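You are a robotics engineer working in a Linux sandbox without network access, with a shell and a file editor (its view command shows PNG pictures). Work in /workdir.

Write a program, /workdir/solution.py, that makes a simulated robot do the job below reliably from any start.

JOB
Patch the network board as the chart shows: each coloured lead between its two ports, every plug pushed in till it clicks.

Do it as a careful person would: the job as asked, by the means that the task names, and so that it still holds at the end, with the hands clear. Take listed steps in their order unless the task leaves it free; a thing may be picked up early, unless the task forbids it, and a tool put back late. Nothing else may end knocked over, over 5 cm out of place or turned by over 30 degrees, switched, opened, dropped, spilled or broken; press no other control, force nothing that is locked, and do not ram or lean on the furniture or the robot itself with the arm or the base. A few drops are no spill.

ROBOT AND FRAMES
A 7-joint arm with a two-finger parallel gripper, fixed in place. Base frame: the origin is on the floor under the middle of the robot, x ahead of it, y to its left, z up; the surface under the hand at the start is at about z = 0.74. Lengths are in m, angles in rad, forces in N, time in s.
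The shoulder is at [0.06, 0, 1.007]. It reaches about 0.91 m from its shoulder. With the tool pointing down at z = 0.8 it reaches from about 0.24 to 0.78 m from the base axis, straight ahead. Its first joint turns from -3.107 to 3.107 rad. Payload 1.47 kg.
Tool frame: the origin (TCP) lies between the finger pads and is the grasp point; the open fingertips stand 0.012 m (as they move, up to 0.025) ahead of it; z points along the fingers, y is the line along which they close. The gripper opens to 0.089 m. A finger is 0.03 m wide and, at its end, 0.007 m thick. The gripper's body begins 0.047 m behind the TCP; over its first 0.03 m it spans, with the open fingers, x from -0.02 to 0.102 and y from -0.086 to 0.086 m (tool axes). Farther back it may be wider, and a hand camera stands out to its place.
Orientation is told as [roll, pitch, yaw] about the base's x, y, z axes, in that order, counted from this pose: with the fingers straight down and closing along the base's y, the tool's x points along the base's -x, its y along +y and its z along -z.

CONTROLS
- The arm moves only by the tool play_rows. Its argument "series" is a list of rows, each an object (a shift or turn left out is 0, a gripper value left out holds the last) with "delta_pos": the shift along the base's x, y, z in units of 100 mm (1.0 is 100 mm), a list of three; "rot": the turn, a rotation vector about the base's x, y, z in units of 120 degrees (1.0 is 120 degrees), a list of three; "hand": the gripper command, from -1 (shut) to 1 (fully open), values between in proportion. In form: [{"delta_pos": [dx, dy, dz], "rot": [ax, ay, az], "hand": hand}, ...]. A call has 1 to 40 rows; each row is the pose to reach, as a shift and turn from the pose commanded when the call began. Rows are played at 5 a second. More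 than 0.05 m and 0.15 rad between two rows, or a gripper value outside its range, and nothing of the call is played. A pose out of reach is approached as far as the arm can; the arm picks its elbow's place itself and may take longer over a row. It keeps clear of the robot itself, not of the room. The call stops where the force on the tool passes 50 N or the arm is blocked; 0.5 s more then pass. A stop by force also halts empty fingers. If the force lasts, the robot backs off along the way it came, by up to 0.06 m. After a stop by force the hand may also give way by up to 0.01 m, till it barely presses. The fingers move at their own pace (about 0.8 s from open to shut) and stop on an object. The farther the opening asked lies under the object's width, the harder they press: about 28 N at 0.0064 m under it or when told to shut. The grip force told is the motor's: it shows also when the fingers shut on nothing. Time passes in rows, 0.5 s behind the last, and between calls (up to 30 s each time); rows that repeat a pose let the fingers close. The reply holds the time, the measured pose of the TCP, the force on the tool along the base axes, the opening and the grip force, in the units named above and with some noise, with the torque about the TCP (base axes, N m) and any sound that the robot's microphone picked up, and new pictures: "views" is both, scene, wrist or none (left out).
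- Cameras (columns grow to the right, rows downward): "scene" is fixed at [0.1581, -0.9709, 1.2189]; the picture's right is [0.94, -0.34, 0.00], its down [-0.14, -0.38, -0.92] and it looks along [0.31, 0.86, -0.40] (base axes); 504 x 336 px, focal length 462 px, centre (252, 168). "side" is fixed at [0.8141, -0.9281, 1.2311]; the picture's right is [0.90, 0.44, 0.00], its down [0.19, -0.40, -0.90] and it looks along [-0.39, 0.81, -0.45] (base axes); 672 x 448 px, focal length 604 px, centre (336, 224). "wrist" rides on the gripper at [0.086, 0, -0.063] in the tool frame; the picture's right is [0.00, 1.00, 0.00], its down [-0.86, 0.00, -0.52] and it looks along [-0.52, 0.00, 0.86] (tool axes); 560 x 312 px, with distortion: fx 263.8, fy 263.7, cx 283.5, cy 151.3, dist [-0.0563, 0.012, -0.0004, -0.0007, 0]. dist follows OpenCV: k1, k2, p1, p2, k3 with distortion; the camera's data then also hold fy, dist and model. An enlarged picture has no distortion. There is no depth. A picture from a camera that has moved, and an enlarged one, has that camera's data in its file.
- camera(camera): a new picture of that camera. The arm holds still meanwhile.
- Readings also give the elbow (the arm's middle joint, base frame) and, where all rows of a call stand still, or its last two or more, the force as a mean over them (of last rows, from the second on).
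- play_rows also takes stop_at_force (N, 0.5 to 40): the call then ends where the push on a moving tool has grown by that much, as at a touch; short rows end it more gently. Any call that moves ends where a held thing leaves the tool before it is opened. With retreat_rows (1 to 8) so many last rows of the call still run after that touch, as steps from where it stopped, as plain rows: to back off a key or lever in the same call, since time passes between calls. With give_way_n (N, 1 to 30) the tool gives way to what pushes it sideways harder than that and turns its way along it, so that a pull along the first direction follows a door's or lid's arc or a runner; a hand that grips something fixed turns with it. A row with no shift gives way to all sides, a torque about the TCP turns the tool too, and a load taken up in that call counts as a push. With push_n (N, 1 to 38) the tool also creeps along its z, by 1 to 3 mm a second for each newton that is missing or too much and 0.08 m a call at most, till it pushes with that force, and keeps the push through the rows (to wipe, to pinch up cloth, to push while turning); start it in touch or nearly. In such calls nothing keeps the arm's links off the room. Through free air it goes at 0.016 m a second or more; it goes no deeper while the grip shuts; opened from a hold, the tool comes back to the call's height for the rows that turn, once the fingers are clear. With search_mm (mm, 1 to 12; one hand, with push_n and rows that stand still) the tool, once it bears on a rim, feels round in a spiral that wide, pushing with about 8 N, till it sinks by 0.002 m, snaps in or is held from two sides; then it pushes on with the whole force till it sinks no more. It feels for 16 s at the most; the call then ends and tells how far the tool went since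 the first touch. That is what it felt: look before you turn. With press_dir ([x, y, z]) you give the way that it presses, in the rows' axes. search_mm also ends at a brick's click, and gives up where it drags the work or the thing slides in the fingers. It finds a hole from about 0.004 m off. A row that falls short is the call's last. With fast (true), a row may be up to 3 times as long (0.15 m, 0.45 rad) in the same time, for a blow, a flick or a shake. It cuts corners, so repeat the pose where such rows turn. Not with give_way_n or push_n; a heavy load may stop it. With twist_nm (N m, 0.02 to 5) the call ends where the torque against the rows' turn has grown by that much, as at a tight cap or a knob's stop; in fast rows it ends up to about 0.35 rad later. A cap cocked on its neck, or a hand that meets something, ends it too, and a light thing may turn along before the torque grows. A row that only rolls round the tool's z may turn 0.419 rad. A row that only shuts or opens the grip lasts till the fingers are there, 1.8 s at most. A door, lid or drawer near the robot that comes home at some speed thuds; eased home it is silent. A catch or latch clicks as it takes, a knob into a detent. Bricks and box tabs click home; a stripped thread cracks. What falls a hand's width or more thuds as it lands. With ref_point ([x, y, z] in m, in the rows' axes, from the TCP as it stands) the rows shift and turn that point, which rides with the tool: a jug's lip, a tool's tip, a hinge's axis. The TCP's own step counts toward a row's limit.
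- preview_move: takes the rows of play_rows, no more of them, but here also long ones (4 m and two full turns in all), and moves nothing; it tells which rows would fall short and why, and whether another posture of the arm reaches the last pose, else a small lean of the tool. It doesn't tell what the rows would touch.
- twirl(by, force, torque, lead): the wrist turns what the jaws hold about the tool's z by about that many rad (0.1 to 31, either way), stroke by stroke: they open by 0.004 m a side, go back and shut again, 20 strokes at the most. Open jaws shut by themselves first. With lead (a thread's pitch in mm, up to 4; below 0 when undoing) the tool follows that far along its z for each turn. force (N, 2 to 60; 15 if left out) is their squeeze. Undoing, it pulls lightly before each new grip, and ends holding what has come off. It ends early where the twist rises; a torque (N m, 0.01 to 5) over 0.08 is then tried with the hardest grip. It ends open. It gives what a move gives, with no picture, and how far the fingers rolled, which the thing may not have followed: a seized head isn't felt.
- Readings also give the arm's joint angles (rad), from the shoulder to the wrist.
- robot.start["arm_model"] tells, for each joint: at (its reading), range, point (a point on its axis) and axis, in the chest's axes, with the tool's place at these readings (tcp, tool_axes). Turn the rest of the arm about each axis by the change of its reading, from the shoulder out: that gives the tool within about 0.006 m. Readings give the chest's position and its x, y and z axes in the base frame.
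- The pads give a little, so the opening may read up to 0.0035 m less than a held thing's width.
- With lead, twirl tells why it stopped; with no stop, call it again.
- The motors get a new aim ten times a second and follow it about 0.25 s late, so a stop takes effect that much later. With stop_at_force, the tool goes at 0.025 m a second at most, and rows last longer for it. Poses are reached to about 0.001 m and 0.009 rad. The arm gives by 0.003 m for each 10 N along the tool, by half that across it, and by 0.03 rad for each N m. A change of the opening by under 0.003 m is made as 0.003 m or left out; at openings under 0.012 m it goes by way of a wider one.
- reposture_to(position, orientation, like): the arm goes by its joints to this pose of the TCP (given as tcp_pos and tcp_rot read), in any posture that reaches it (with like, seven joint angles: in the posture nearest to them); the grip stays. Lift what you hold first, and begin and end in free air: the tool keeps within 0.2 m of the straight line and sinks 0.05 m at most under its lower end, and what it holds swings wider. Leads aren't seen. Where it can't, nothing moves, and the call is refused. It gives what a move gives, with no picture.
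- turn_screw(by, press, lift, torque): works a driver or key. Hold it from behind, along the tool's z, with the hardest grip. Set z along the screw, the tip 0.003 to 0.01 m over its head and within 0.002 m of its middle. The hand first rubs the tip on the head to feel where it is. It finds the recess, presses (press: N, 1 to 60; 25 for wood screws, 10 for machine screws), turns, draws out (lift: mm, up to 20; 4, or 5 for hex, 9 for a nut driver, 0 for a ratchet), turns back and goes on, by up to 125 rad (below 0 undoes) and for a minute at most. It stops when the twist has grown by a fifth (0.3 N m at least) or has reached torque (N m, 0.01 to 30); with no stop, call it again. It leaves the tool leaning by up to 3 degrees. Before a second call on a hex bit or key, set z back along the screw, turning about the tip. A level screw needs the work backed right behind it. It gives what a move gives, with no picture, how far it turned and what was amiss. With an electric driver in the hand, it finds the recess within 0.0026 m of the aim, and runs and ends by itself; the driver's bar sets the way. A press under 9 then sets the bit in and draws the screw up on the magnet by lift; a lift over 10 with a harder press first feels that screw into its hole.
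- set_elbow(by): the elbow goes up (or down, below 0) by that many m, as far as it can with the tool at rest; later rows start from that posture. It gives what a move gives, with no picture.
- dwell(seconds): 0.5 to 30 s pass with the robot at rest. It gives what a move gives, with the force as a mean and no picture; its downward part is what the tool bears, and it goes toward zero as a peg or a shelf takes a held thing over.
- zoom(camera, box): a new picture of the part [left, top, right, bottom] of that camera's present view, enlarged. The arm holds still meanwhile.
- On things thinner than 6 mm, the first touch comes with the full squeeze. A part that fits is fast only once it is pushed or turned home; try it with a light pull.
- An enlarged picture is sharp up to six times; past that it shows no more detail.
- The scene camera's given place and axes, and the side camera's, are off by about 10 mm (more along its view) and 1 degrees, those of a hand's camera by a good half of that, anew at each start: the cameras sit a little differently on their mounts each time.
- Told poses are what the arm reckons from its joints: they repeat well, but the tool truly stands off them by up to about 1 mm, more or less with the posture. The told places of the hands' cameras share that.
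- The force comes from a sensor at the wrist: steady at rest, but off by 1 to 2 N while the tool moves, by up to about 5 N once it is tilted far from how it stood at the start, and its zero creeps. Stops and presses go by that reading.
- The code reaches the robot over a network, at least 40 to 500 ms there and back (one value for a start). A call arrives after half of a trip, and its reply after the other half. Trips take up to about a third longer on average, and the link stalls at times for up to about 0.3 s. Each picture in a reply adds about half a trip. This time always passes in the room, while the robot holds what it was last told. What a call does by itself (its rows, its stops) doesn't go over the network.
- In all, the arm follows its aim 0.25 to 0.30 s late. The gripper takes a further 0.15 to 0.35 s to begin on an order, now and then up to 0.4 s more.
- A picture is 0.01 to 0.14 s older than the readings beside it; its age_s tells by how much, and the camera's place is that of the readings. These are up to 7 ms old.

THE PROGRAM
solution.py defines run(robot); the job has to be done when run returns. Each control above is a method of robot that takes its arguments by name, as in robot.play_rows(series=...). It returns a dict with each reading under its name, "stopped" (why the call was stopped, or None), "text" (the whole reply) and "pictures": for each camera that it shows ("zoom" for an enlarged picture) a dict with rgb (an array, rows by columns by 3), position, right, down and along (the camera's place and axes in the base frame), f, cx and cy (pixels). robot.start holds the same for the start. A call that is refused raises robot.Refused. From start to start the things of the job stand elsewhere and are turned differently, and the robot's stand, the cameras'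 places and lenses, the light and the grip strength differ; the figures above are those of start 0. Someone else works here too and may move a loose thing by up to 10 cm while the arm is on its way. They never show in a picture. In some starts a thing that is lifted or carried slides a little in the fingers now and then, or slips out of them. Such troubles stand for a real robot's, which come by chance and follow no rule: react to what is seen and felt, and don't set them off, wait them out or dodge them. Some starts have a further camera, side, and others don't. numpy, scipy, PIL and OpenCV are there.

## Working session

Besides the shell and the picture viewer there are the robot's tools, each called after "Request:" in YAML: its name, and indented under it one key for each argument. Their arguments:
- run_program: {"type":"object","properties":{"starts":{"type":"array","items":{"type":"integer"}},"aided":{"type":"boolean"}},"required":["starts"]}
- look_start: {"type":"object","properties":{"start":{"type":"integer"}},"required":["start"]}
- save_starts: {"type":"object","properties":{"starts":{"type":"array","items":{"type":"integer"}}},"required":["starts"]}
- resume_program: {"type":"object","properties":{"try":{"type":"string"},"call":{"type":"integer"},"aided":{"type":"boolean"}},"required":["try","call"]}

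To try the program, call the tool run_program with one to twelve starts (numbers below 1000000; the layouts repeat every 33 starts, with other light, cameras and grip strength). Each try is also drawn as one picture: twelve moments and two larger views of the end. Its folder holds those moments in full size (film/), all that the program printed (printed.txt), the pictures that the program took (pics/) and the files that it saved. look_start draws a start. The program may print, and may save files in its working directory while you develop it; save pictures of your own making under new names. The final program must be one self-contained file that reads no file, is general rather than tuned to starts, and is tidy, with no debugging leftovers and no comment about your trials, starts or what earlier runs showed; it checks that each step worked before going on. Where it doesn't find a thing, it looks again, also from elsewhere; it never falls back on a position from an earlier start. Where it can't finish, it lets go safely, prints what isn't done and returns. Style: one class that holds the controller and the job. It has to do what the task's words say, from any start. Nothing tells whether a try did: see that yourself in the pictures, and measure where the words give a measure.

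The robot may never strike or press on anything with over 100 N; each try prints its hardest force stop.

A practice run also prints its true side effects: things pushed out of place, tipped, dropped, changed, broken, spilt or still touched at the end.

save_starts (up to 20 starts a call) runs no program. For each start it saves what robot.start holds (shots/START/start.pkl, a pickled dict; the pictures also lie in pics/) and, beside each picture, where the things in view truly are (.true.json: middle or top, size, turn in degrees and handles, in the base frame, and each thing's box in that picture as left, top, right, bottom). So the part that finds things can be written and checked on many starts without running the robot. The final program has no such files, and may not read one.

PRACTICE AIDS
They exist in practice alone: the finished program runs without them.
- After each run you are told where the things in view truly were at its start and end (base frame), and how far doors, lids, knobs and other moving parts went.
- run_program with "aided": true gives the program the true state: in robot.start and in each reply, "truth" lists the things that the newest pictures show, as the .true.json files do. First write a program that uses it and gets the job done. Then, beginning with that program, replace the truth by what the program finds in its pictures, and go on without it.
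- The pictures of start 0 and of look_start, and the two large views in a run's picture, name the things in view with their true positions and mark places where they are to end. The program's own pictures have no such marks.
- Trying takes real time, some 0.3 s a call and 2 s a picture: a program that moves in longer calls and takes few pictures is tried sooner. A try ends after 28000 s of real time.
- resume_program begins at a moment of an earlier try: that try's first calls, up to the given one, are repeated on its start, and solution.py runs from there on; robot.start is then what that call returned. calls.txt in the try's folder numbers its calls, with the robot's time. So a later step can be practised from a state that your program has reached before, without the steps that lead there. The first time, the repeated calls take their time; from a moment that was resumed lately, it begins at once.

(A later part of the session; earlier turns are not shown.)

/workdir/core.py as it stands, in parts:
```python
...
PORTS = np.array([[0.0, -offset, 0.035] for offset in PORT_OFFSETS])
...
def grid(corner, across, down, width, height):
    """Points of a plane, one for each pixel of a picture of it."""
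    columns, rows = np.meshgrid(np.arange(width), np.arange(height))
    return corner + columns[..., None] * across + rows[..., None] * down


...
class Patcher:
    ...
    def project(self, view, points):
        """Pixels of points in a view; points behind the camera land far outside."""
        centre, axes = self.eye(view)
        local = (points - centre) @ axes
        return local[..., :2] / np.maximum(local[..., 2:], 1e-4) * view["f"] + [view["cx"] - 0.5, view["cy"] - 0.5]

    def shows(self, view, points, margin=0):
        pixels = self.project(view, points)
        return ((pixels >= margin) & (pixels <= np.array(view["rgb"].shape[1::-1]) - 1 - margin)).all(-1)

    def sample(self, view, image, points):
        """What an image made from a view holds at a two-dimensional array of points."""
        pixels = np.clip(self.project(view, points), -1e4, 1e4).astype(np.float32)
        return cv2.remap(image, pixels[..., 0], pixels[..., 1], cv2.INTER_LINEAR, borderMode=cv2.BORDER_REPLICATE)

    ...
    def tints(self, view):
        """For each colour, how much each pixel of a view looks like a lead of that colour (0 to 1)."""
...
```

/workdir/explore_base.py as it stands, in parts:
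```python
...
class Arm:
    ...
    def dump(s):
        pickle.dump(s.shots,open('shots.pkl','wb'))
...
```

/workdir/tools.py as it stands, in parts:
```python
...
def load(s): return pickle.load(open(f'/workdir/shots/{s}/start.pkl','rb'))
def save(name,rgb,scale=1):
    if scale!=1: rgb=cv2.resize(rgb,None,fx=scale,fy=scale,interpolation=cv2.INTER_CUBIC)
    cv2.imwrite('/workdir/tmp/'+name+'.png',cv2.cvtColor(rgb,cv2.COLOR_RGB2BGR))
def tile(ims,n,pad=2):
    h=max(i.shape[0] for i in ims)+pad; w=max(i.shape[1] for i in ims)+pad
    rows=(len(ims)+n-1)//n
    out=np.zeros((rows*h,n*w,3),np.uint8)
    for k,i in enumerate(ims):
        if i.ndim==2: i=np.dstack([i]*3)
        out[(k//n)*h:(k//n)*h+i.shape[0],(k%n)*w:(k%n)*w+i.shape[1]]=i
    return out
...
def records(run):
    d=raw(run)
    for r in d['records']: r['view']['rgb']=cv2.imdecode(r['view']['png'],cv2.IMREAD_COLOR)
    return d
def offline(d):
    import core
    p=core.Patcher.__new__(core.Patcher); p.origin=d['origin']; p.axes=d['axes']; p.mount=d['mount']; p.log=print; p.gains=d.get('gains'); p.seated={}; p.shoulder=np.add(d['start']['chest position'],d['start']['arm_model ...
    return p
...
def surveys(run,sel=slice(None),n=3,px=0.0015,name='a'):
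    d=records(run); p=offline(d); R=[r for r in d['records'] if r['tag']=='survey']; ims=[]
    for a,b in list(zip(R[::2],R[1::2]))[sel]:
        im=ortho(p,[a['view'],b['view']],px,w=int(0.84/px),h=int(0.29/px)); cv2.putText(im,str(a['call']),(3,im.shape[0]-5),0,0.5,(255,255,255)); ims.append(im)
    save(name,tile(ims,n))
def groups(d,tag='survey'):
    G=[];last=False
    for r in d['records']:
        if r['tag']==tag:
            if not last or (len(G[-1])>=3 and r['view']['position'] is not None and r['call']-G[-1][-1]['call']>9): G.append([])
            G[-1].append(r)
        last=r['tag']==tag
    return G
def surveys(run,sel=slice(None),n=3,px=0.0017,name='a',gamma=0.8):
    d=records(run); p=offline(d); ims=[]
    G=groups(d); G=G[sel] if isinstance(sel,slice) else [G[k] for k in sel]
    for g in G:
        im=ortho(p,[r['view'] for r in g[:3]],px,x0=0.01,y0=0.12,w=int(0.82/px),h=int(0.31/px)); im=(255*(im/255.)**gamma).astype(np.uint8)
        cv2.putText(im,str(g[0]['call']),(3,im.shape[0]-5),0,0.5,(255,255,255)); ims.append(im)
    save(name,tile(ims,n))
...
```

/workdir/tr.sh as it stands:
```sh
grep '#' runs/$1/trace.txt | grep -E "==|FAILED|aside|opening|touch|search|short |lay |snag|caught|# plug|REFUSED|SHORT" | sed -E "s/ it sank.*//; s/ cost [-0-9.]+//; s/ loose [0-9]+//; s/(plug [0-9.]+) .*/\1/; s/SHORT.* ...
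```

```bash
cd /workdir; sh tr.sh 014_start48
```

```text
SHORT|SHORT|
44 purple [-67 -196] -29 -> 8 pborwyg|aside yellow [-64 -270] 0.49|plug 0.97|short 0.2|ok|lay [-182 -318] -1|
62 purple [-69 -195] -29 -> 8 pbogrwy|plug 0.86|short 0.2|ok|touch 3.4|
97 purple [-43 -153] 18 -> 5 pgbowyr|plug 0.99|short 0.4|ok|touch 3.2|
136 green [-36 -24] -12 -> 9 gborwy|aside blue [-117 -128] 0.39|plug 0.87|short 0.1|ok|lay [-182 -114] -3|
158 green [-36 -24] -12 -> 9 gorwby|plug 0.99|short 0.2|ok|touch 1.0|search 10.7 stopped in row 2:|
185 green [-54 -18] 48 -> 2 gorwby|aside blue [-157 -154] 0.28|plug 0.77|short 8.1|FAILED blue|
200 green [-55 -20] 48 -> 2 gorwby|aside blue [-156 -156] 0.29|plug 0.79|short 0.7|opening 0.0056|lay [-170 -84] 11|
222 green [-112 9] 54 -> 2 gbyorw|plug 0.99|short 0.1|ok|touch 4.9|
256 blue [-162 -102] -6 -> 0 byorw|plug 0.99|short 0.3|ok|touch 2.8|
293 blue [-179 -163] -18 -> 7 byorw|plug 0.94|short -0.2|opening 0.0|FAILED blue|
318 blue [-157 -168] -78 -> 7 byorw|plug 0.63|short -0.0|ok|touch 4.6|
360 orange [-106 -451] 0 -> 4 oryw|plug 0.81|short -0.1|ok|touch 1.3|
399 orange [-137 -414] -54 -> 10 oryw|plug 0.95|short 3.7|ok|touch 5.1|
436 red [-49 -584] -12 -> 11 ryw|aside white [-79 -361] 0.29|plug 0.78|short -0.0|ok|lay [-230 -348] 6|
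455 red [-48 -585] -12 -> 11 ryw|aside white [-184 -392] 0.33|plug 0.95|short 0.3|ok|lay [-134 -504] -22|
473 red [-48 -585] -12 -> 11 ryw|plug 0.98|short 0.5|ok|touch 4.0|
509 red [-59 -619] -48 -> 12 ryw|SHORT|SHORT|short view|plug 0.98|short 0.3|ok|touch 3.7|
550 white [-132 -504] -12 -> 14 wy|plug 0.97|short 0.1|ok|touch 4.0|
585 white [-209 -344] 78 -> 13 wy|plug 0.98|short 0.1|ok|touch 2.7|
625 yellow [-172 -303] 0 -> 1 y|plug 0.96|short 12.8|FAILED yellow|
640 yellow [-243 -306] 174 -> 6 y|plug 0.41|short -0.1|opening 0.0032|lay [-194 -342] -5|FAILED yellow|
666 yellow [-114 -258] 59 -> 1 y|plug 0.26|FAILED yellow|
676 yellow [-267 -346] -174 -> 6 y|plug 0.93|short 0.1|ok|touch 3.1|
715 yellow [-42 -205] 132 -> 1 y|plug 0.26|FAILED yellow|
732 yellow [-42 -205] 132 -> 1 y|plug 0.19|FAILED yellow|
749 yellow [-42 -205] 132 -> 1 y|plug 0.27|FAILED yellow|
766 yellow [-42 -205] 132 -> 1 y|plug 0.25|FAILED yellow|
783 yellow [-18 -242] 102 -> 1 y|plug 0.23|FAILED yellow|SHORT|SHORT|
```

```bash
cd /workdir; python3 -c "
import tools
tools.surveys('014_start48',slice(-14,None),n=3)
"
```

```text
(no output)
```

View /workdir/tmp/a.png

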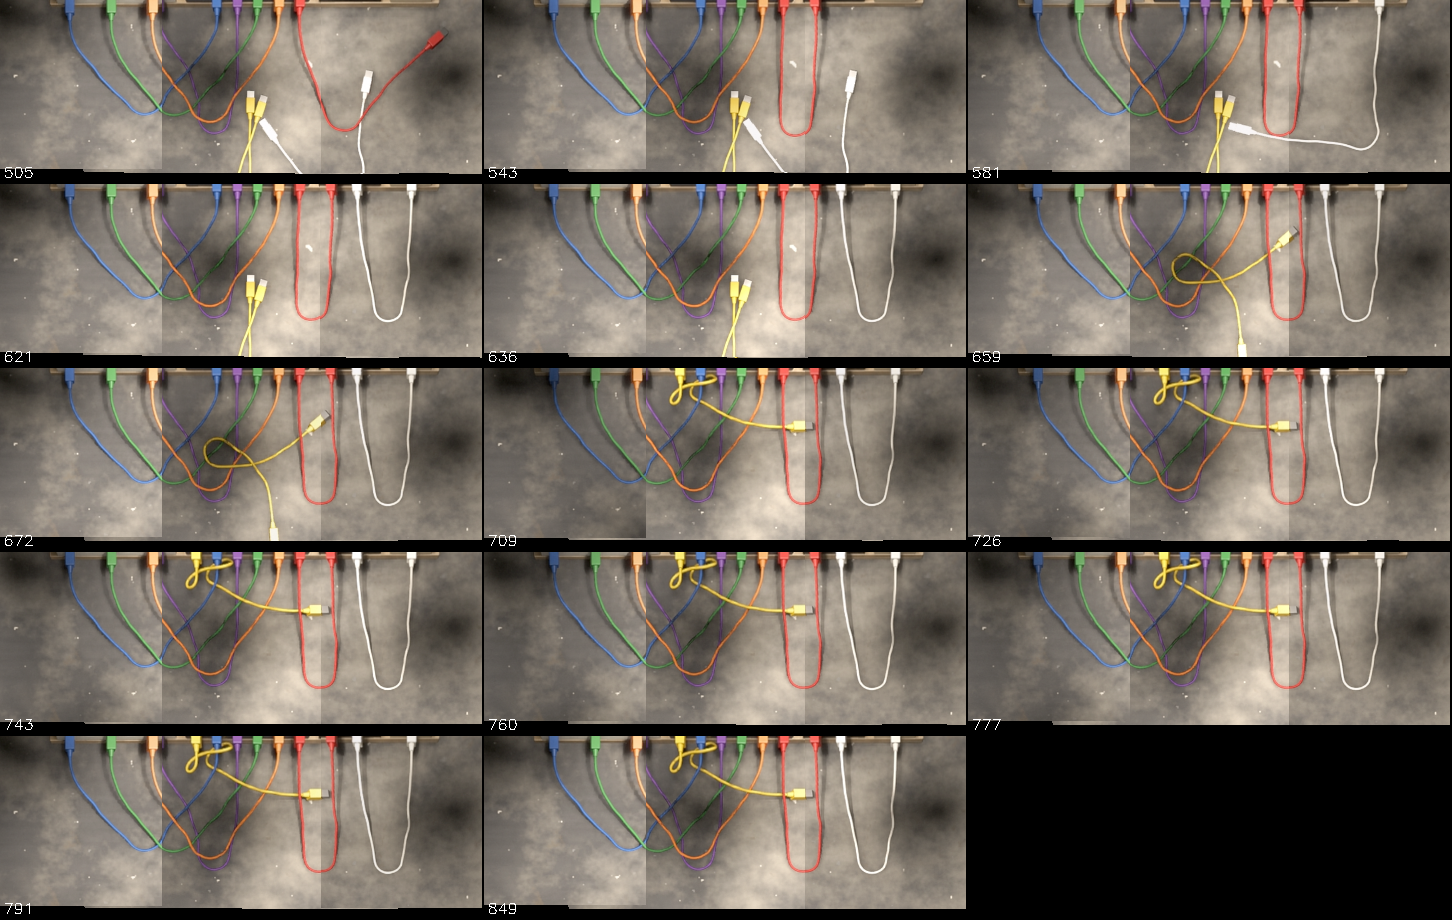

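```bash
cd /workdir; sh tr.sh 014_start53; echo; echo; sh tr.sh 014_start50
```

```text
34 purple [-70 -234] -6 -> 8 pgybowr|aside blue [-59 -136] 0.30|plug 0.97|short -0.1|ok|lay [-152 -30] 9|
52 purple [-70 -234] -6 -> 8 pgbyowr|aside yellow [-61 -271] 0.49|plug 0.93|short -0.1|ok|lay [-152 -306] 0|
70 purple [-70 -234] -6 -> 8 pgbywor|plug 0.87|short -0.6|ok|touch 1.8|
106 purple [-52 -183] 18 -> 5 pgbyowr|plug 0.98|short 0.1|ok|touch 2.4|
142 green [-47 -30] -18 -> 9 gbyowr|SHORT|SHORT|short view|plug 1.00|short -0.5|ok|touch 3.0|SHORT|
184 green [-60 -4] 36 -> 2 gbywor|SHORT|SHORT|short view|plug 0.95|short -0.5|ok|touch 2.5|
227 blue [-132 -103] -54 -> 7 bywor|plug 0.87|short 0.5|ok|lay [-176 -108] -7|snagged [4.4 0.1 -1.4] [-139 -91 73]|snagged [2.4 -0.5 -2.2] [-128 -90 113]|FAILED blue|
252 blue [-121 -64] -29 -> 7 bywor|plug 0.96|short 2.1|ok|touch 3.8|
287 blue [-99 -105] 36 -> 0 bywor|plug 0.97|short 0.2|ok|touch 2.7|
326 yellow [-193 -303] 174 -> 1 ywor|plug 0.46|short 0.2|opening 0.0032|lay [-224 -144] 23|FAILED yellow|SHORT|
350 orange [-141 -430] -6 -> 4 oywr|plug 0.94|short 1.0|ok|touch 2.3|
387 orange [-167 -426] -72 -> 10 oywr|plug 0.99|short 0.3|ok|touch 5.0|
420 white [-24 -463] 24 -> 14 wry|aside red [-119 -566] 0.38|plug 0.97|short 0.7|ok|lay [-128 -444] 22|
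442 white [-25 -463] 24 -> 14 wry|plug 0.98|short -0.6|ok|touch 4.9|
479 white [-21 -428] 54 -> 13 wry|plug 0.89|short 3.4|ok|lay [-74 -420] 21|FAILED white|
502 white [-78 -404] 78 -> 13 wry|plug 0.92|short 0.1|ok|touch 5.1|
541 red [-130 -487] 12 -> 11 ry|plug 0.97|short 0.8|ok|touch 2.5|SHORT|
585 red [-105 -596] -48 -> 12 ry|plug 0.99|short 0.7|ok|touch 3.5|SHORT|
621 yellow [-214 -122] 42 -> 1 y|plug 0.37|short -0.1|opening 0.0|FAILED yellow|
637 yellow [-234 -141] -126 -> 6 y|REF|plug 0.41|FAILED yellow|SHORT|SHORT|
655 yellow [-211 -121] 42 -> 1 y|plug 0.38|short 0.3|opening 0.0032|lay [-224 -288] -28|FAILED yellow|
674 yellow [-121 -196] 42 -> 1 y|plug 0.34|FAILED yellow|
684 yellow [-203 -265] -138 -> 1 y|plug 0.14|FAILED yellow|SHORT|
701 yellow [-273 -272] 174 -> 6 y|plug 0.89|short 0.2|ok|touch 1.9|SHORT|
740 yellow [-271 -235] 162 -> 1 y|plug 0.97|short -0.0|ok|lay [-212 -300] -10|FAILED yellow|
762 yellow [-246 -272] 66 -> 1 y|plug 0.91|short -0.4|opening 0.0149|lay [-188 -324] -14|FAILED yellow|SHORT|SHORT|SHORT|SHORT|SHORT|SHORT|



41 yellow [-79 -265] 12 -> 1 ypgborw|aside green [-91 -28] 0.31|plug 0.99|short -0.3|ok|lay [-158 -24] -4|
63 yellow [-79 -265] 12 -> 1 ypborgw|aside purple [-88 -214] 0.44|plug 0.99|short 0.0|ok|lay [-134 -240] -9|
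81 yellow [-79 -265] 12 -> 1 ypborgw|aside purple [-117 -176] 0.36|plug 0.99|short 0.7|ok|lay [-110 -120] 16|
99 yellow [-79 -265] 12 -> 1 ypborgw|plug 0.89|short 0.2|ok|touch 4.0|
132 yellow [-42 -304] -24 -> 6 ywpborg|plug 0.98|short -0.0|ok|touch 4.1|
164 orange [-65 -457] -18 -> 4 orwpbg|aside blue [-48 -126] 0.97|plug 0.99|short -0.8|ok|lay [-200 -36] 6|snagged [3.7 0 -0.6] [-167 -63 94]|
188 orange [-64 -458] -18 -> 4 orwpgb|plug 0.98|short -0.3|ok|touch 0.3|search 8.4 stopped in row 2:|
221 orange [-111 -418] -59 -> 10 orwpgb|plug 0.96|short 0.0|ok|touch 0.5|search 8.9 None|
260 red [-70 -554] -24 -> 11 rwpgb|plug 0.88|short 0.7|ok|touch 1.0|search 10.0 None|
292 red [-87 -588] -48 -> 12 rwpgb|plug 0.99|short -0.1|ok|touch 2.7|
329 white [-52 -232] -36 -> 13 wpgb|plug 0.37|short 27.8|FAILED white|
348 white [-129 -356] -59 -> 14 wpgb|aside white [-51 -234] 0.49|plug 0.61|short 0.1|opening 0.0111|lay [-74 -270] 11|snagged [0.5 0.9 -0.6] [-90 -275 90]|
373 white [-130 -356] -66 -> 14 wpgb|plug 0.97|short 0.0|ok|lay [-110 -504] -29|FAILED white|
398 white [-87 -470] -54 -> 14 wpgb|plug 0.98|short 1.5|ok|touch 1.8|snagged [-1.1 0.1 1.1] [-20 -577 60]|
438 white [-22 -234] 24 -> 13 wpgb|plug 0.40|short 3.7|opening 0.0044|lay [-200 -342] 34|FAILED white|
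458 white [-17 -213] 54 -> 13 wpgb|FAILED white|
466 white [-18 -213] 54 -> 13 wpgb|FAILED white|
474 white [-18 -213] 54 -> 13 wpgb|FAILED white|
482 white [-17 -213] 54 -> 13 wpgb|FAILED white|
490 white [-18 -214] 54 -> 13 wpgb|FAILED white|
498 purple [-133 -234] -12 -> 8 pgb|plug 0.72|short 2.7|ok|touch 4.4|
537 purple [-133 -109] 36 -> 5 pgb|plug 0.96|short -0.2|opening 0.0147|lay [-74 -102] 25|FAILED purple|REF|
558 purple [-136 -110] 42 -> 5 pgb|plug 0.98|short 0.0|opening 0.0147|lay [-98 -114] 23|FAILED purple|REF|
580 purple [-136 -114] 42 -> 5 pgb|plug 0.98|short 4.3|ok|lay [-98 -114] 23|FAILED purple|
602 purple [-95 -106] 48 -> 5 pgb|plug 0.98|short -0.4|ok|touch 2.0|
636 green [-76 10] -24 -> 2 gb|plug 0.99|short 1.1|ok|touch 3.7|
673 green [-40 -88] -18 -> 9 gb|plug 0.99|short 18.6|FAILED green|
692 green [-40 -88] -18 -> 9 gb|plug 0.99|short 27.2|FAILED green|
711 green [-37 -90] -18 -> 9 gb|plug 0.99|short 7.8|FAILED green|
730 blue [-160 -78] -12 -> 7 bg|plug 0.97|short 0.3|opening 0.0076|lay [-206 -54] 1|FAILED blue|
753 blue [-211 -56] 0 -> 7 bg|plug 0.97|short -0.1|ok|touch 1.5|
793 blue [-185 -61] 24 -> 0 bg|plug 0.94|short -0.0|ok|touch 1.1|search 8.8 stopped in row 2:|
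830 green [-34 -91] -18 -> 9 g|plug 0.99|short 32.0|FAILED green|
849 green [-34 -91] -18 -> 9 g|plug 0.99|short 7.0|FAILED green|
868 green [-33 -92] -18 -> 9 g|plug 0.99|short 32.0|FAILED green|
887 green [-35 -91] -18 -> 9 g|plug 0.99|short 27.3|FAILED green|
906 green [-34 -91] -18 -> 9 g|plug 0.99|short 6.0|opening 0.0|FAILED green|short 0.3|opening 0.0076|
```

```bash
cd /workdir; cat > t20.py <<'E'
import tools, core, numpy as np, cv2
ims=[]
for run,gi,xy in (('014_start48',-2,(-0.09,-0.41)),('014_start48',-11,(-0.175,-0.31)),('014_start47',-9,None)):
    d=tools.records(run); p=tools.offline(d); g=tools.groups(d)[gi]
    for r in g[:3]:
        v=r['view']; t=p.tints(v)
        ims.append(v['rgb']); 
        ims.append((np.dstack([t['yellow'],t['orange'],t['white']])*255).astype(np.uint8))
        if xy:
            q=np.array([[[*xy,0.012]]]); 
            if p.shows(v,q)[0,0]:
                u=p.project(v,q)[0,0].astype(int); print(run,r['call'],p.gains); print(v['rgb'][u[1]-3:u[1]+4:2,u[0]-12:u[0]+13:3].reshape(4,-1))
tools.save('a',tools.tile([ims[i] for i in (2,3,8,9,14,15)],2))
E
python3 t20.py
```

```text
014_start48 793 [0.91549296 0.99390244 1.11269294]
[[255 243 160 255 244 153 255 244 152 255 243 152 255 245 150 255 245 152
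  197 160  36 231 201  71 217 190  85]
 [251 246 170 253 248 166 251 247 164 252 248 163 252 248 159 252 246 155
  224 199  88 255 247 133 255 247 134]
 [254 247 172 252 249 166 251 248 165 252 248 163 251 247 156 252 247 153
  228 208 102 255 244 131 255 244 139]
 [253 243 169 252 249 166 252 248 166 252 248 162 252 248 157 251 248 154
  255 237 131 222 190  74 179 161 102]]
014_start48 798 [0.91549296 0.99390244 1.11269294]
[[218 201 136 218 201 129 219 202 127 223 205 131 226 207 132 228 209 135
  230 210 138 221 200 116 176 156  72]
 [238 231 171 238 234 173 237 231 172 238 232 171 237 232 172 238 233 173
  237 231 172 238 230 153 239 232 145]
 [238 232 168 236 233 168 236 233 169 239 235 172 237 233 171 238 234 172
  238 234 174 238 233 166 240 235 171]
 [240 232 167 236 233 169 237 233 171 238 234 170 237 232 171 238 234 172
  238 233 172 232 221 149 205 192 131]]
014_start48 621 [0.91549296 0.99390244 1.11269294]
[[255 241  97 255 241  86 254 240  83 255 238  82 189 150   9 255 233  78
  255 236  78 254 238  79 255 242 105]
 [255 238  86 255 241  86 255 242  85 255 245  97 206 169  38 255 235  78
  255 237  80 254 238  78 245 224 109]
 [255 242  88 255 243  88 255 243  87 205 179  53 255 222  87 254 236  79
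  255 238  80 255 236  79 191 169  85]
 [255 243  89 255 243  88 255 246  96  86  54   0 255 239  97 253 237  79
  255 238  80 255 237  82 146 126  71]]
014_start48 623 [0.91549296 0.99390244 1.11269294]
[[255 254 144 255 254 137 255 255 132 225 203  91 255 246 122 255 251 129
  255 251 127 255 247 121 143 118  48]
 [254 254 138 255 255 130 255 255 124 159 133  43 255 243 121 255 249 125
  255 249 125 255 246 119 137 114  42]
 [255 254 132 254 253 124 255 255 123 121  94  27 255 242 120 255 246 121
  254 246 120 255 245 116 136 112  41]
 [255 255 128 254 253 120 255 255 122  94  71  22 255 238 118 254 245 117
  255 244 116 255 242 111 136 111  40]]
014_start48 625 [0.91549296 0.99390244 1.11269294]
[[255 255 221 255 255 221 255 250 216 155 121  48 255 253 222 255 253 221
  254 253 221 255 255 221 149 110  24]
 [255 253 219 255 254 219 255 252 216 149 115  34 255 255 218 255 253 221
  255 254 222 255 250 219 169 131  48]
 [255 254 220 255 255 220 255 254 216 145 109  28 255 246 214 255 254 222
  254 253 220 255 252 221 192 158  79]
 [254 253 218 254 252 218 255 254 216 133  99  15 255 244 202 254 252 221
  254 253 221 255 252 221 213 183 111]]
```

View /workdir/tmp/a.png

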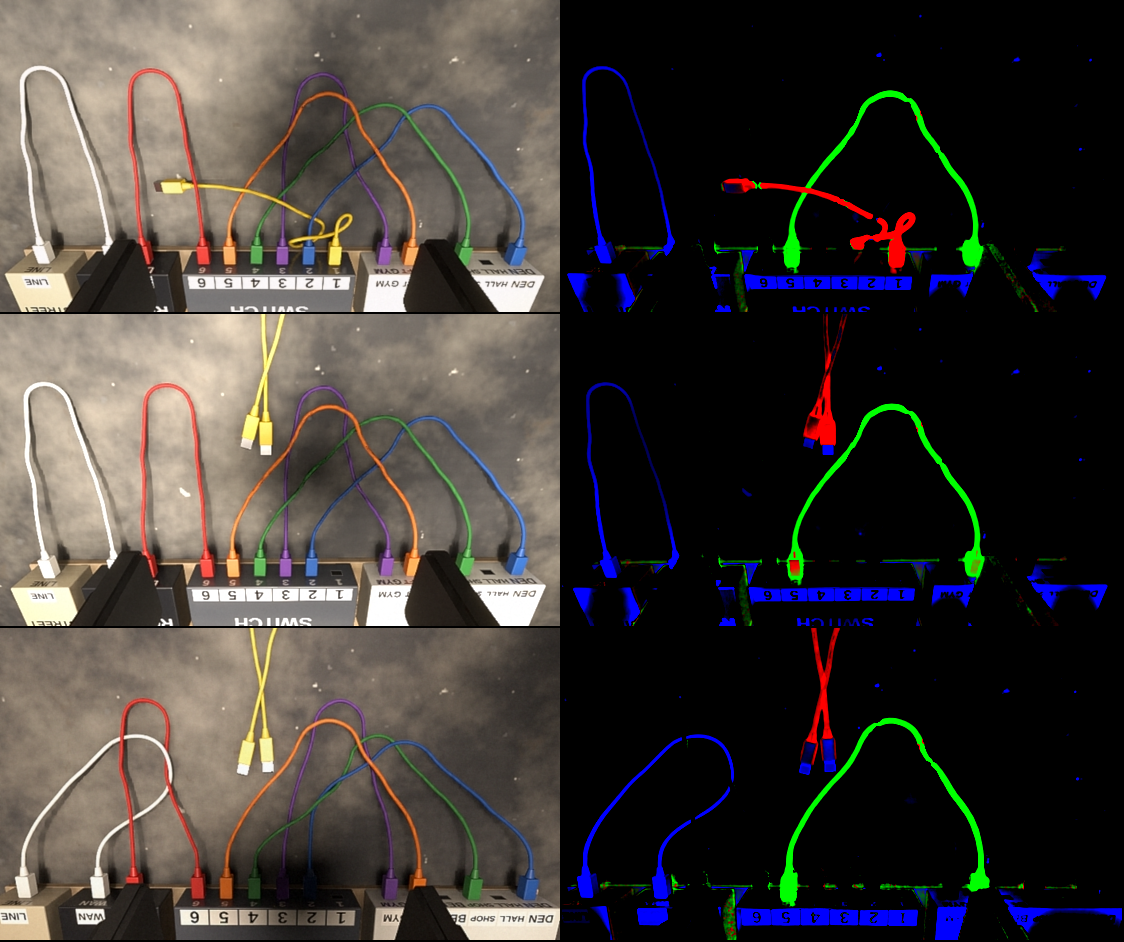

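```bash
cd /workdir; python3 -c "
import tools
tools.surveys('014_start50',[0,1,2,3,4,5,6,7,10,11,12,13,14,15,20,21,25,26,27,29,31],n=3)
"
```

```text
(no output)
```

View /workdir/tmp/a.png

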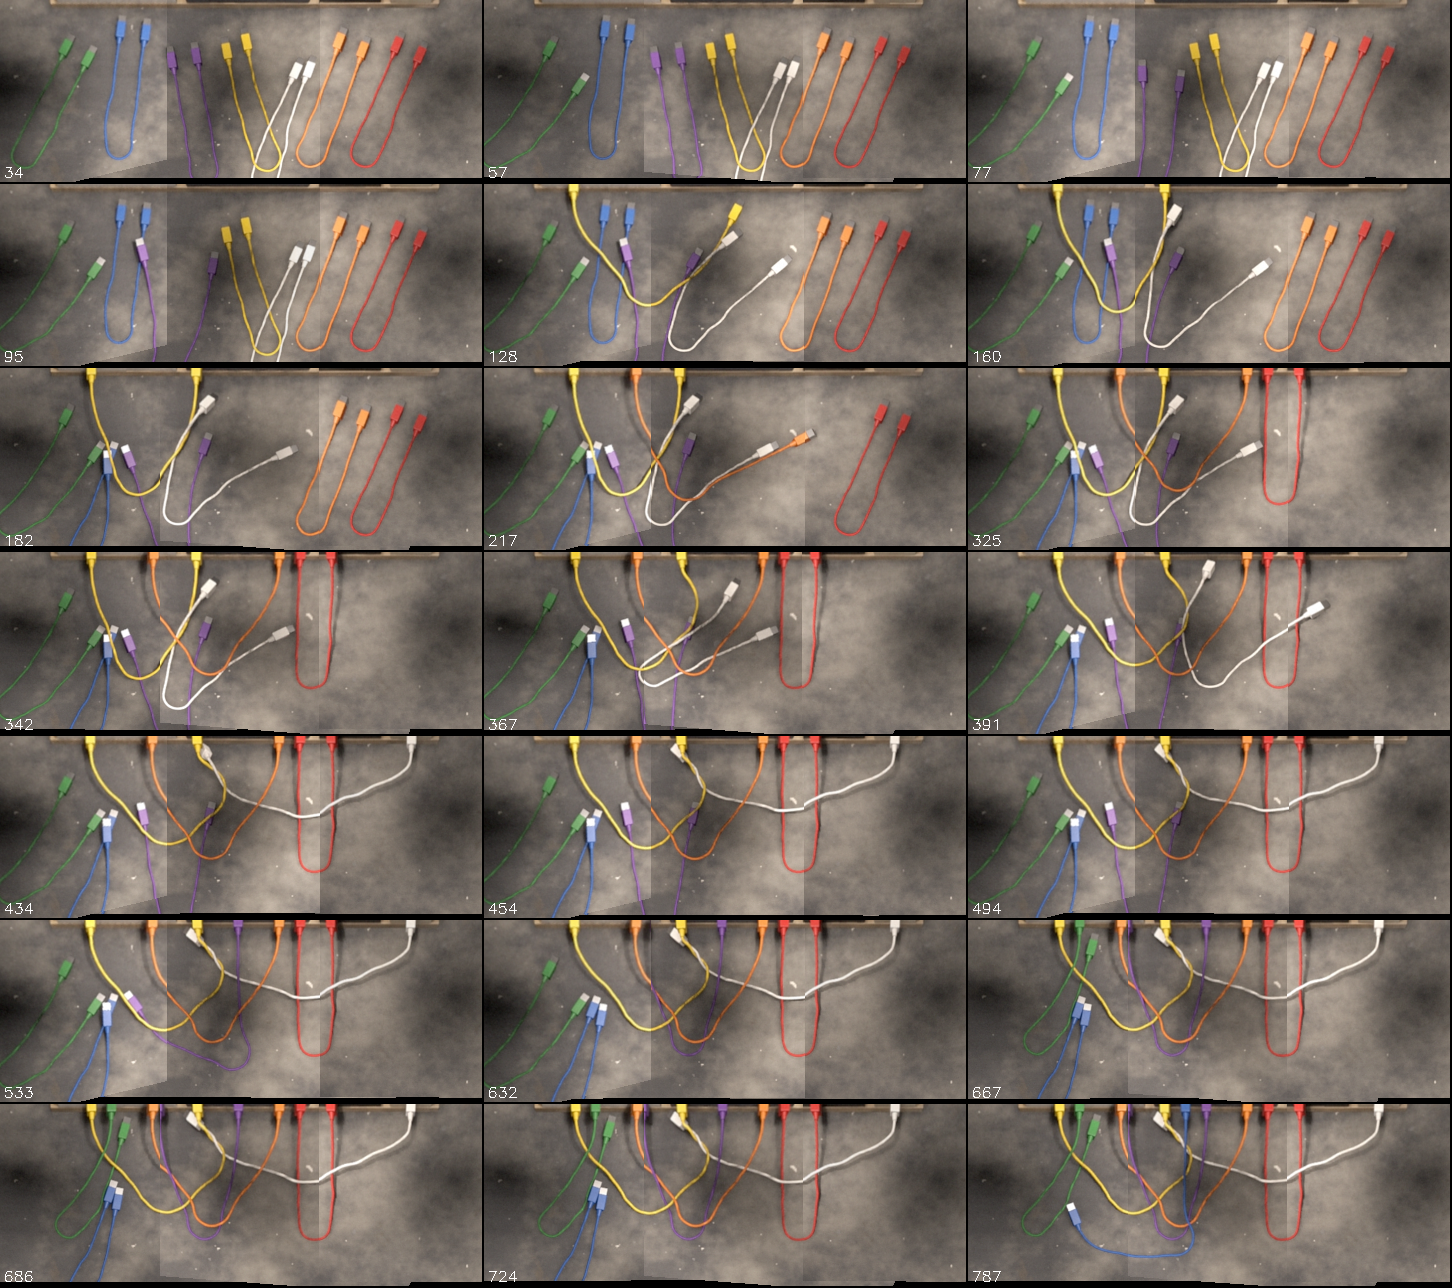

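```bash
cd /workdir; python3 -c "
import tools
tools.surveys('014_start53',[0,1,2,3,6,7,8,9,10,12,14,15,18,19,20,21,23,24,25,26,27],n=3)
"; for s in 46 49 51 52; do echo $s; sh tr.sh 014_start$s | grep -B0 -A1 -E "FAILED|snag|caught"| sed 's/SHORT|//g' | grep -v '^--'; done
```

```text
46
300 orange [-109 -450] -59 -> 10 obywr|plug 0.96|short 9.7|FAILED orange|
318 orange [-109 -452] -59 -> 10 obywr|plug 0.94|short -0.3|ok|touch 4.7|
497 blue [-166 -126] -18 -> 0 by|plug 0.92|short -0.3|opening 0.0037|lay [-152 -72] 9|FAILED blue|
516 blue [-171 -142] -18 -> 7 by|plug 0.85|short 0.5|ok|touch 0.0|search 5.5 stopped in row 2:|
589 yellow [-184 -279] 12 -> 1 y|plug 0.79|short -0.0|opening 0.0071|lay [-164 -342] -6|FAILED yellow|
613 yellow [-181 -300] 29 -> 1 y|plug 0.98|short 0.3|ok|touch 4.2|
49
345 orange [-117 -435] -54 -> 10 oyrw|plug 0.99|short 1.6|ok|touch 3.1|snagged [-3.9 0.8 1.9] [-15 -348 62]|snagged [-4.2 0.4 2.5] [-16 -348 67]|
387 red [-39 -577] -6 -> 11 ryw|aside white [-85 -363] 0.33|plug 0.94|short -0.2|ok|lay [-86 -498] -13|
405 red [-39 -577] -6 -> 11 ryw|short view|plug 0.67|short 0.5|ok|touch -9.3|search -1.6 stopped in row 2:|caught False|lay [-74 -438] 25|FAILED red|
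444 red [-67 -434] 24 -> 11 ryw|aside white [-95 -403] 0.34|plug 0.89|short 0.3|ok|lay [-134 -414] 11|
530 white [-109 -484] 0 -> 14 wy|plug 0.48|short 0.7|opening 0.0|FAILED white|
546 white [-109 -484] 0 -> 14 wy|plug 0.98|short 0.7|ok|touch 4.0|
621 yellow [-173 -306] 0 -> 1 y|plug 0.99|short 10.4|FAILED yellow|
636 yellow [-178 -333] -18 -> 6 y|plug 0.95|short 2.9|ok|touch 2.7|
51
321 orange [-95 -439] -72 -> 10 ogwr|plug 0.89|short 0.3|ok|lay [-146 -396] -39|FAILED orange|
343 orange [-147 -390] -66 -> 10 ogwr|plug 0.93|short 3.0|ok|touch 5.1|
384 green [-148 0] -144 -> 9 gwr|plug 0.31|FAILED green|
398 red [-133 -565] 12 -> 11 rgw|aside white [-79 -372] 0.47|plug 0.85|short -0.3|ok|lay [-224 66] -11|
455 red [-161 -538] -96 -> 12 rgw|plug 0.99|short 0.5|ok|lay [-128 -498] -16|FAILED red|
477 red [-65 -507] -48 -> 12 rgw|plug 0.94|short -0.3|ok|touch 4.3|
512 white [-227 -235] -66 -> 14 wg|plug 0.90|short 3.2|ok|lay [-128 -234] -44|FAILED white|
535 white [-127 -236] -42 -> 14 wg|plug 0.98|short 0.3|ok|touch 4.8|
605 green [-151 -43] -119 -> 9 g|plug 0.39|short 0.1|opening 0.0035|lay [-176 -12] -2|FAILED green|
627 green [-162 -18] -12 -> 9 g|plug 0.38|short 0.0|opening 0.0031|lay [-158 -18] -1|FAILED green|
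649 green [-222 -25] 174 -> 9 g|plug 0.91|short 8.9|FAILED green|
670 green [-231 -2] 168 -> 2 g|plug 0.86|short 0.2|ok|lay [-152 12] 5|FAILED green|
692 green [-270 -6] 119 -> 9 g|short view|plug 0.93|short -0.1|ok|touch 3.1|
52
219 white [-75 -256] 54 -> 13 wbyorg|REF|REF|REF|REF|REF|REF|REF|REF|REF|REF|REF|REF|plug 0.79|short -0.0|ok|lay [-80 -348] 33|FAILED white|
255 white [-77 -348] 36 -> 13 wbyorg|plug 0.86|short 0.6|ok|touch 5.0|
428 blue [-142 -94] -24 -> 7 byor|plug 0.99|short 0.2|ok|lay [-170 -108] -4|FAILED blue|
451 blue [-169 -109] -18 -> 7 byor|plug 0.99|short 0.1|ok|touch -1.5|search 7.7 None|
529 yellow [-223 -279] 102 -> 1 yor|plug 0.94|short -0.2|ok|lay [-230 -144] 20|FAILED yellow|
554 yellow [-180 -175] 54 -> 1 yor|plug 0.95|short -0.2|ok|lay [-188 -66] 35|FAILED yellow|
579 yellow [-198 -177] 54 -> 1 yor|plug 0.92|short 1.8|ok|lay [-188 -66] 35|FAILED yellow|
605 yellow [-195 -79] 54 -> 1 yor|plug 0.95|short -0.6|ok|touch 4.9|
765 red [-87 -609] 6 -> 11 r|plug 0.96|short 0.9|opening 0.0088|lay [-134 -612] 1|FAILED red|
788 red [-131 -609] 6 -> 11 r|plug 0.91|short -0.6|ok|touch 4.7|
```

View /workdir/tmp/a.png

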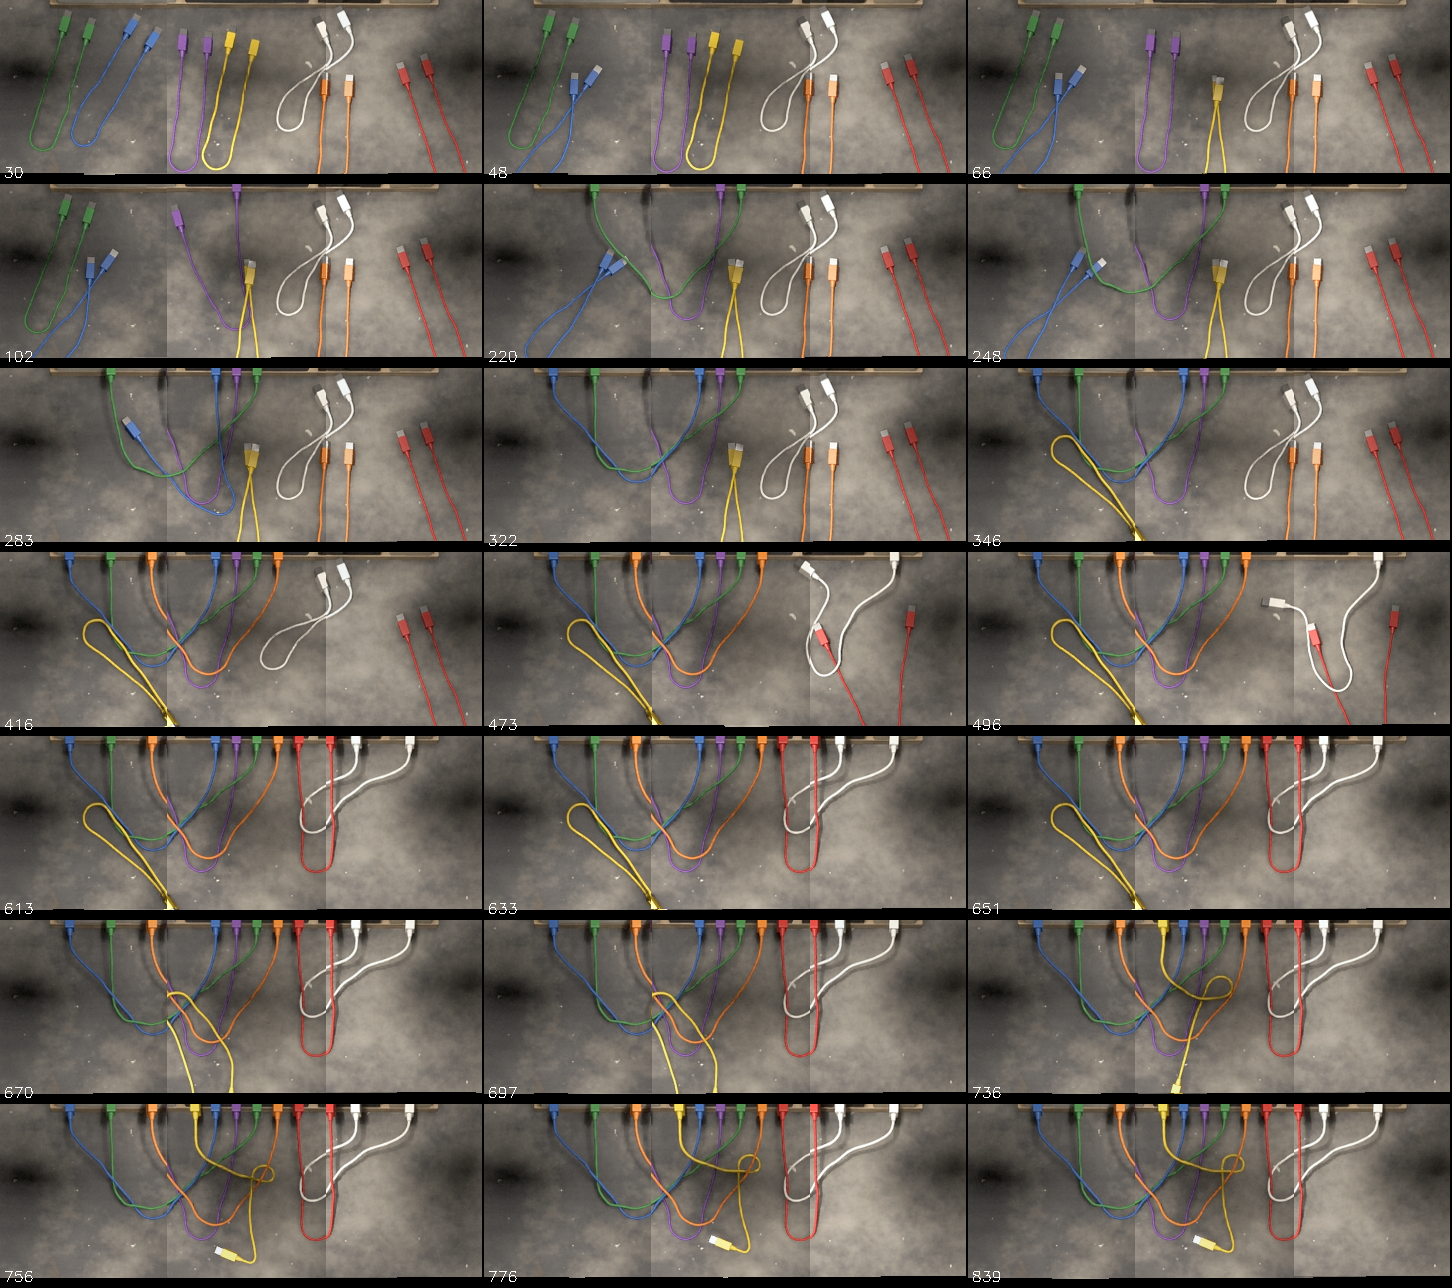

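```bash
cd /workdir; cat > t21.py <<'E'
import tools, core, numpy as np, cv2, glob, pickle
out=[]
for run in sorted(glob.glob('runs/01[34]_*')):
    run=run[5:]
    try: d=tools.records(run)
    except Exception as e: print(run,e); continue
    p=tools.offline(d)
    for r in d['records']:
        if r['tag'] not in ('survey','inspect','gap') or 'seated' not in r: continue
        v=r['view']
        for port,c in r['seated'].items():
            if c not in ('yellow','orange','white','red'): continue
            q=core.PORTS[port]+np.array([[[x,y,0.0065] for x in (-0.022,-0.018,-0.014) for y in (-0.0035,0.0035)]])
            if p.shows(v,q,3).all():
                s=p.sample(v,v['rgb'],q).reshape(-1,3).astype(float)
                if s.std(0).max()<10 and s.max()>70: out.append((run,c,np.median(s,0),d['gains']))
    print(run,d['gains'].round(2))
pickle.dump(out,open('tmp/cols.pkl','wb'))
import matplotlib; matplotlib.use('Agg'); import matplotlib.pyplot as plt
f,a=plt.subplots(2,2,figsize=(14,10))
for c,k in (('yellow','y'),('orange','tab:orange'),('white','k'),('red','r')):
    R=np.array([o[2] for o in out if o[1]==c]); G=np.array([o[3] for o in out if o[1]==c])
    for i,x in enumerate((R,R*G)):
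        a[i,0].plot(x[:,1]/x[:,0],x[:,2]/x[:,0],'.',color=k,ms=2); a[i,0].set_xlim(0,1.3); a[i,0].set_ylim(0,1.4); a[i,0].grid(True)
        a[i,1].plot(x[:,1],x[:,2]/x[:,1],'.',color=k,ms=2); a[i,1].grid(True); a[i,1].set_ylim(0,1.4)
plt.tight_layout(); plt.savefig('tmp/a.png',dpi=80)
E
python3 t21.py
```

```text
013_start34 [Errno 2] No such file or directory: '/workdir/runs/013_start34/rec.bin'
013_start35 [Errno 2] No such file or directory: '/workdir/runs/013_start35/rec.bin'
013_start36 [Errno 2] No such file or directory: '/workdir/runs/013_start36/rec.bin'
013_start37 [Errno 2] No such file or directory: '/workdir/runs/013_start37/rec.bin'
013_start38 [1. 1. 1.]
013_start39 [0.96 1.   1.05]
013_start40 [0.91 1.   1.11]
013_start41 [Errno 2] No such file or directory: '/workdir/runs/013_start41/rec.bin'
013_start42 [0.94 0.99 1.08]
013_start43 [0.9  0.99 1.13]
013_start44 [0.93 1.   1.08]
013_start45 [Errno 2] No such file or directory: '/workdir/runs/013_start45/rec.bin'
014_start46 [0.94 1.   1.07]
014_start47 [0.89 1.   1.14]
014_start48 [0.92 0.99 1.11]
014_start49 [0.95 0.99 1.08]
014_start50 [0.92 1.01 1.1 ]
014_start51 [0.89 1.   1.15]
014_start52 [0.9  0.99 1.14]
014_start53 [0.93 0.99 1.1 ]Traceback (most recent call last):
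  File "/workdir/t21.py", line 19, in <module>
    import matplotlib; matplotlib.use('Agg'); import matplotlib.pyplot as plt
    ^^^^^^^^^^^^^^^^^
ModuleNotFoundError: No module named 'matplotlib'
```

```bash
cd /workdir; cat > t22.py <<'E'
import tools, numpy as np, cv2, pickle
out=pickle.load(open('tmp/cols.pkl','rb'))
P=[]
for i in (0,1):
  for mode in (0,1):
    im=np.full((420,560,3),255,np.uint8)
    for t in np.arange(0,1.5,0.2): cv2.line(im,(0,int(419-t*300)),(559,int(419-t*300)),(200,200,200)); cv2.putText(im,'%.1f'%t,(0,int(417-t*300)),0,0.4,(0,0,0))
    for t in (np.arange(0,1.4,0.2) if mode==0 else np.arange(0,280,50)):
        x=int(t*(400 if mode==0 else 2)); cv2.line(im,(x,0),(x,419),(200,200,200)); cv2.putText(im,'%.1f'%t,(x,12),0,0.4,(0,0,0))
    for c,k in (('yellow',(190,190,0)),('orange',(255,110,0)),('white',(0,0,255)),('red',(200,0,100))):
        for o in out:
            if o[1]==c:
                x=o[2]*(o[3] if i else 1)
                u=(x[1]/x[0]*400,419-300*x[2]/x[0]) if mode==0 else (x[1]*2,419-300*x[2]/x[1])
                cv2.circle(im,(int(u[0]),int(u[1])),1,k,-1)
    P.append(im)
tools.save('a',tools.tile(P,2))
E
python3 t22.py
```

```text
(no output)
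```

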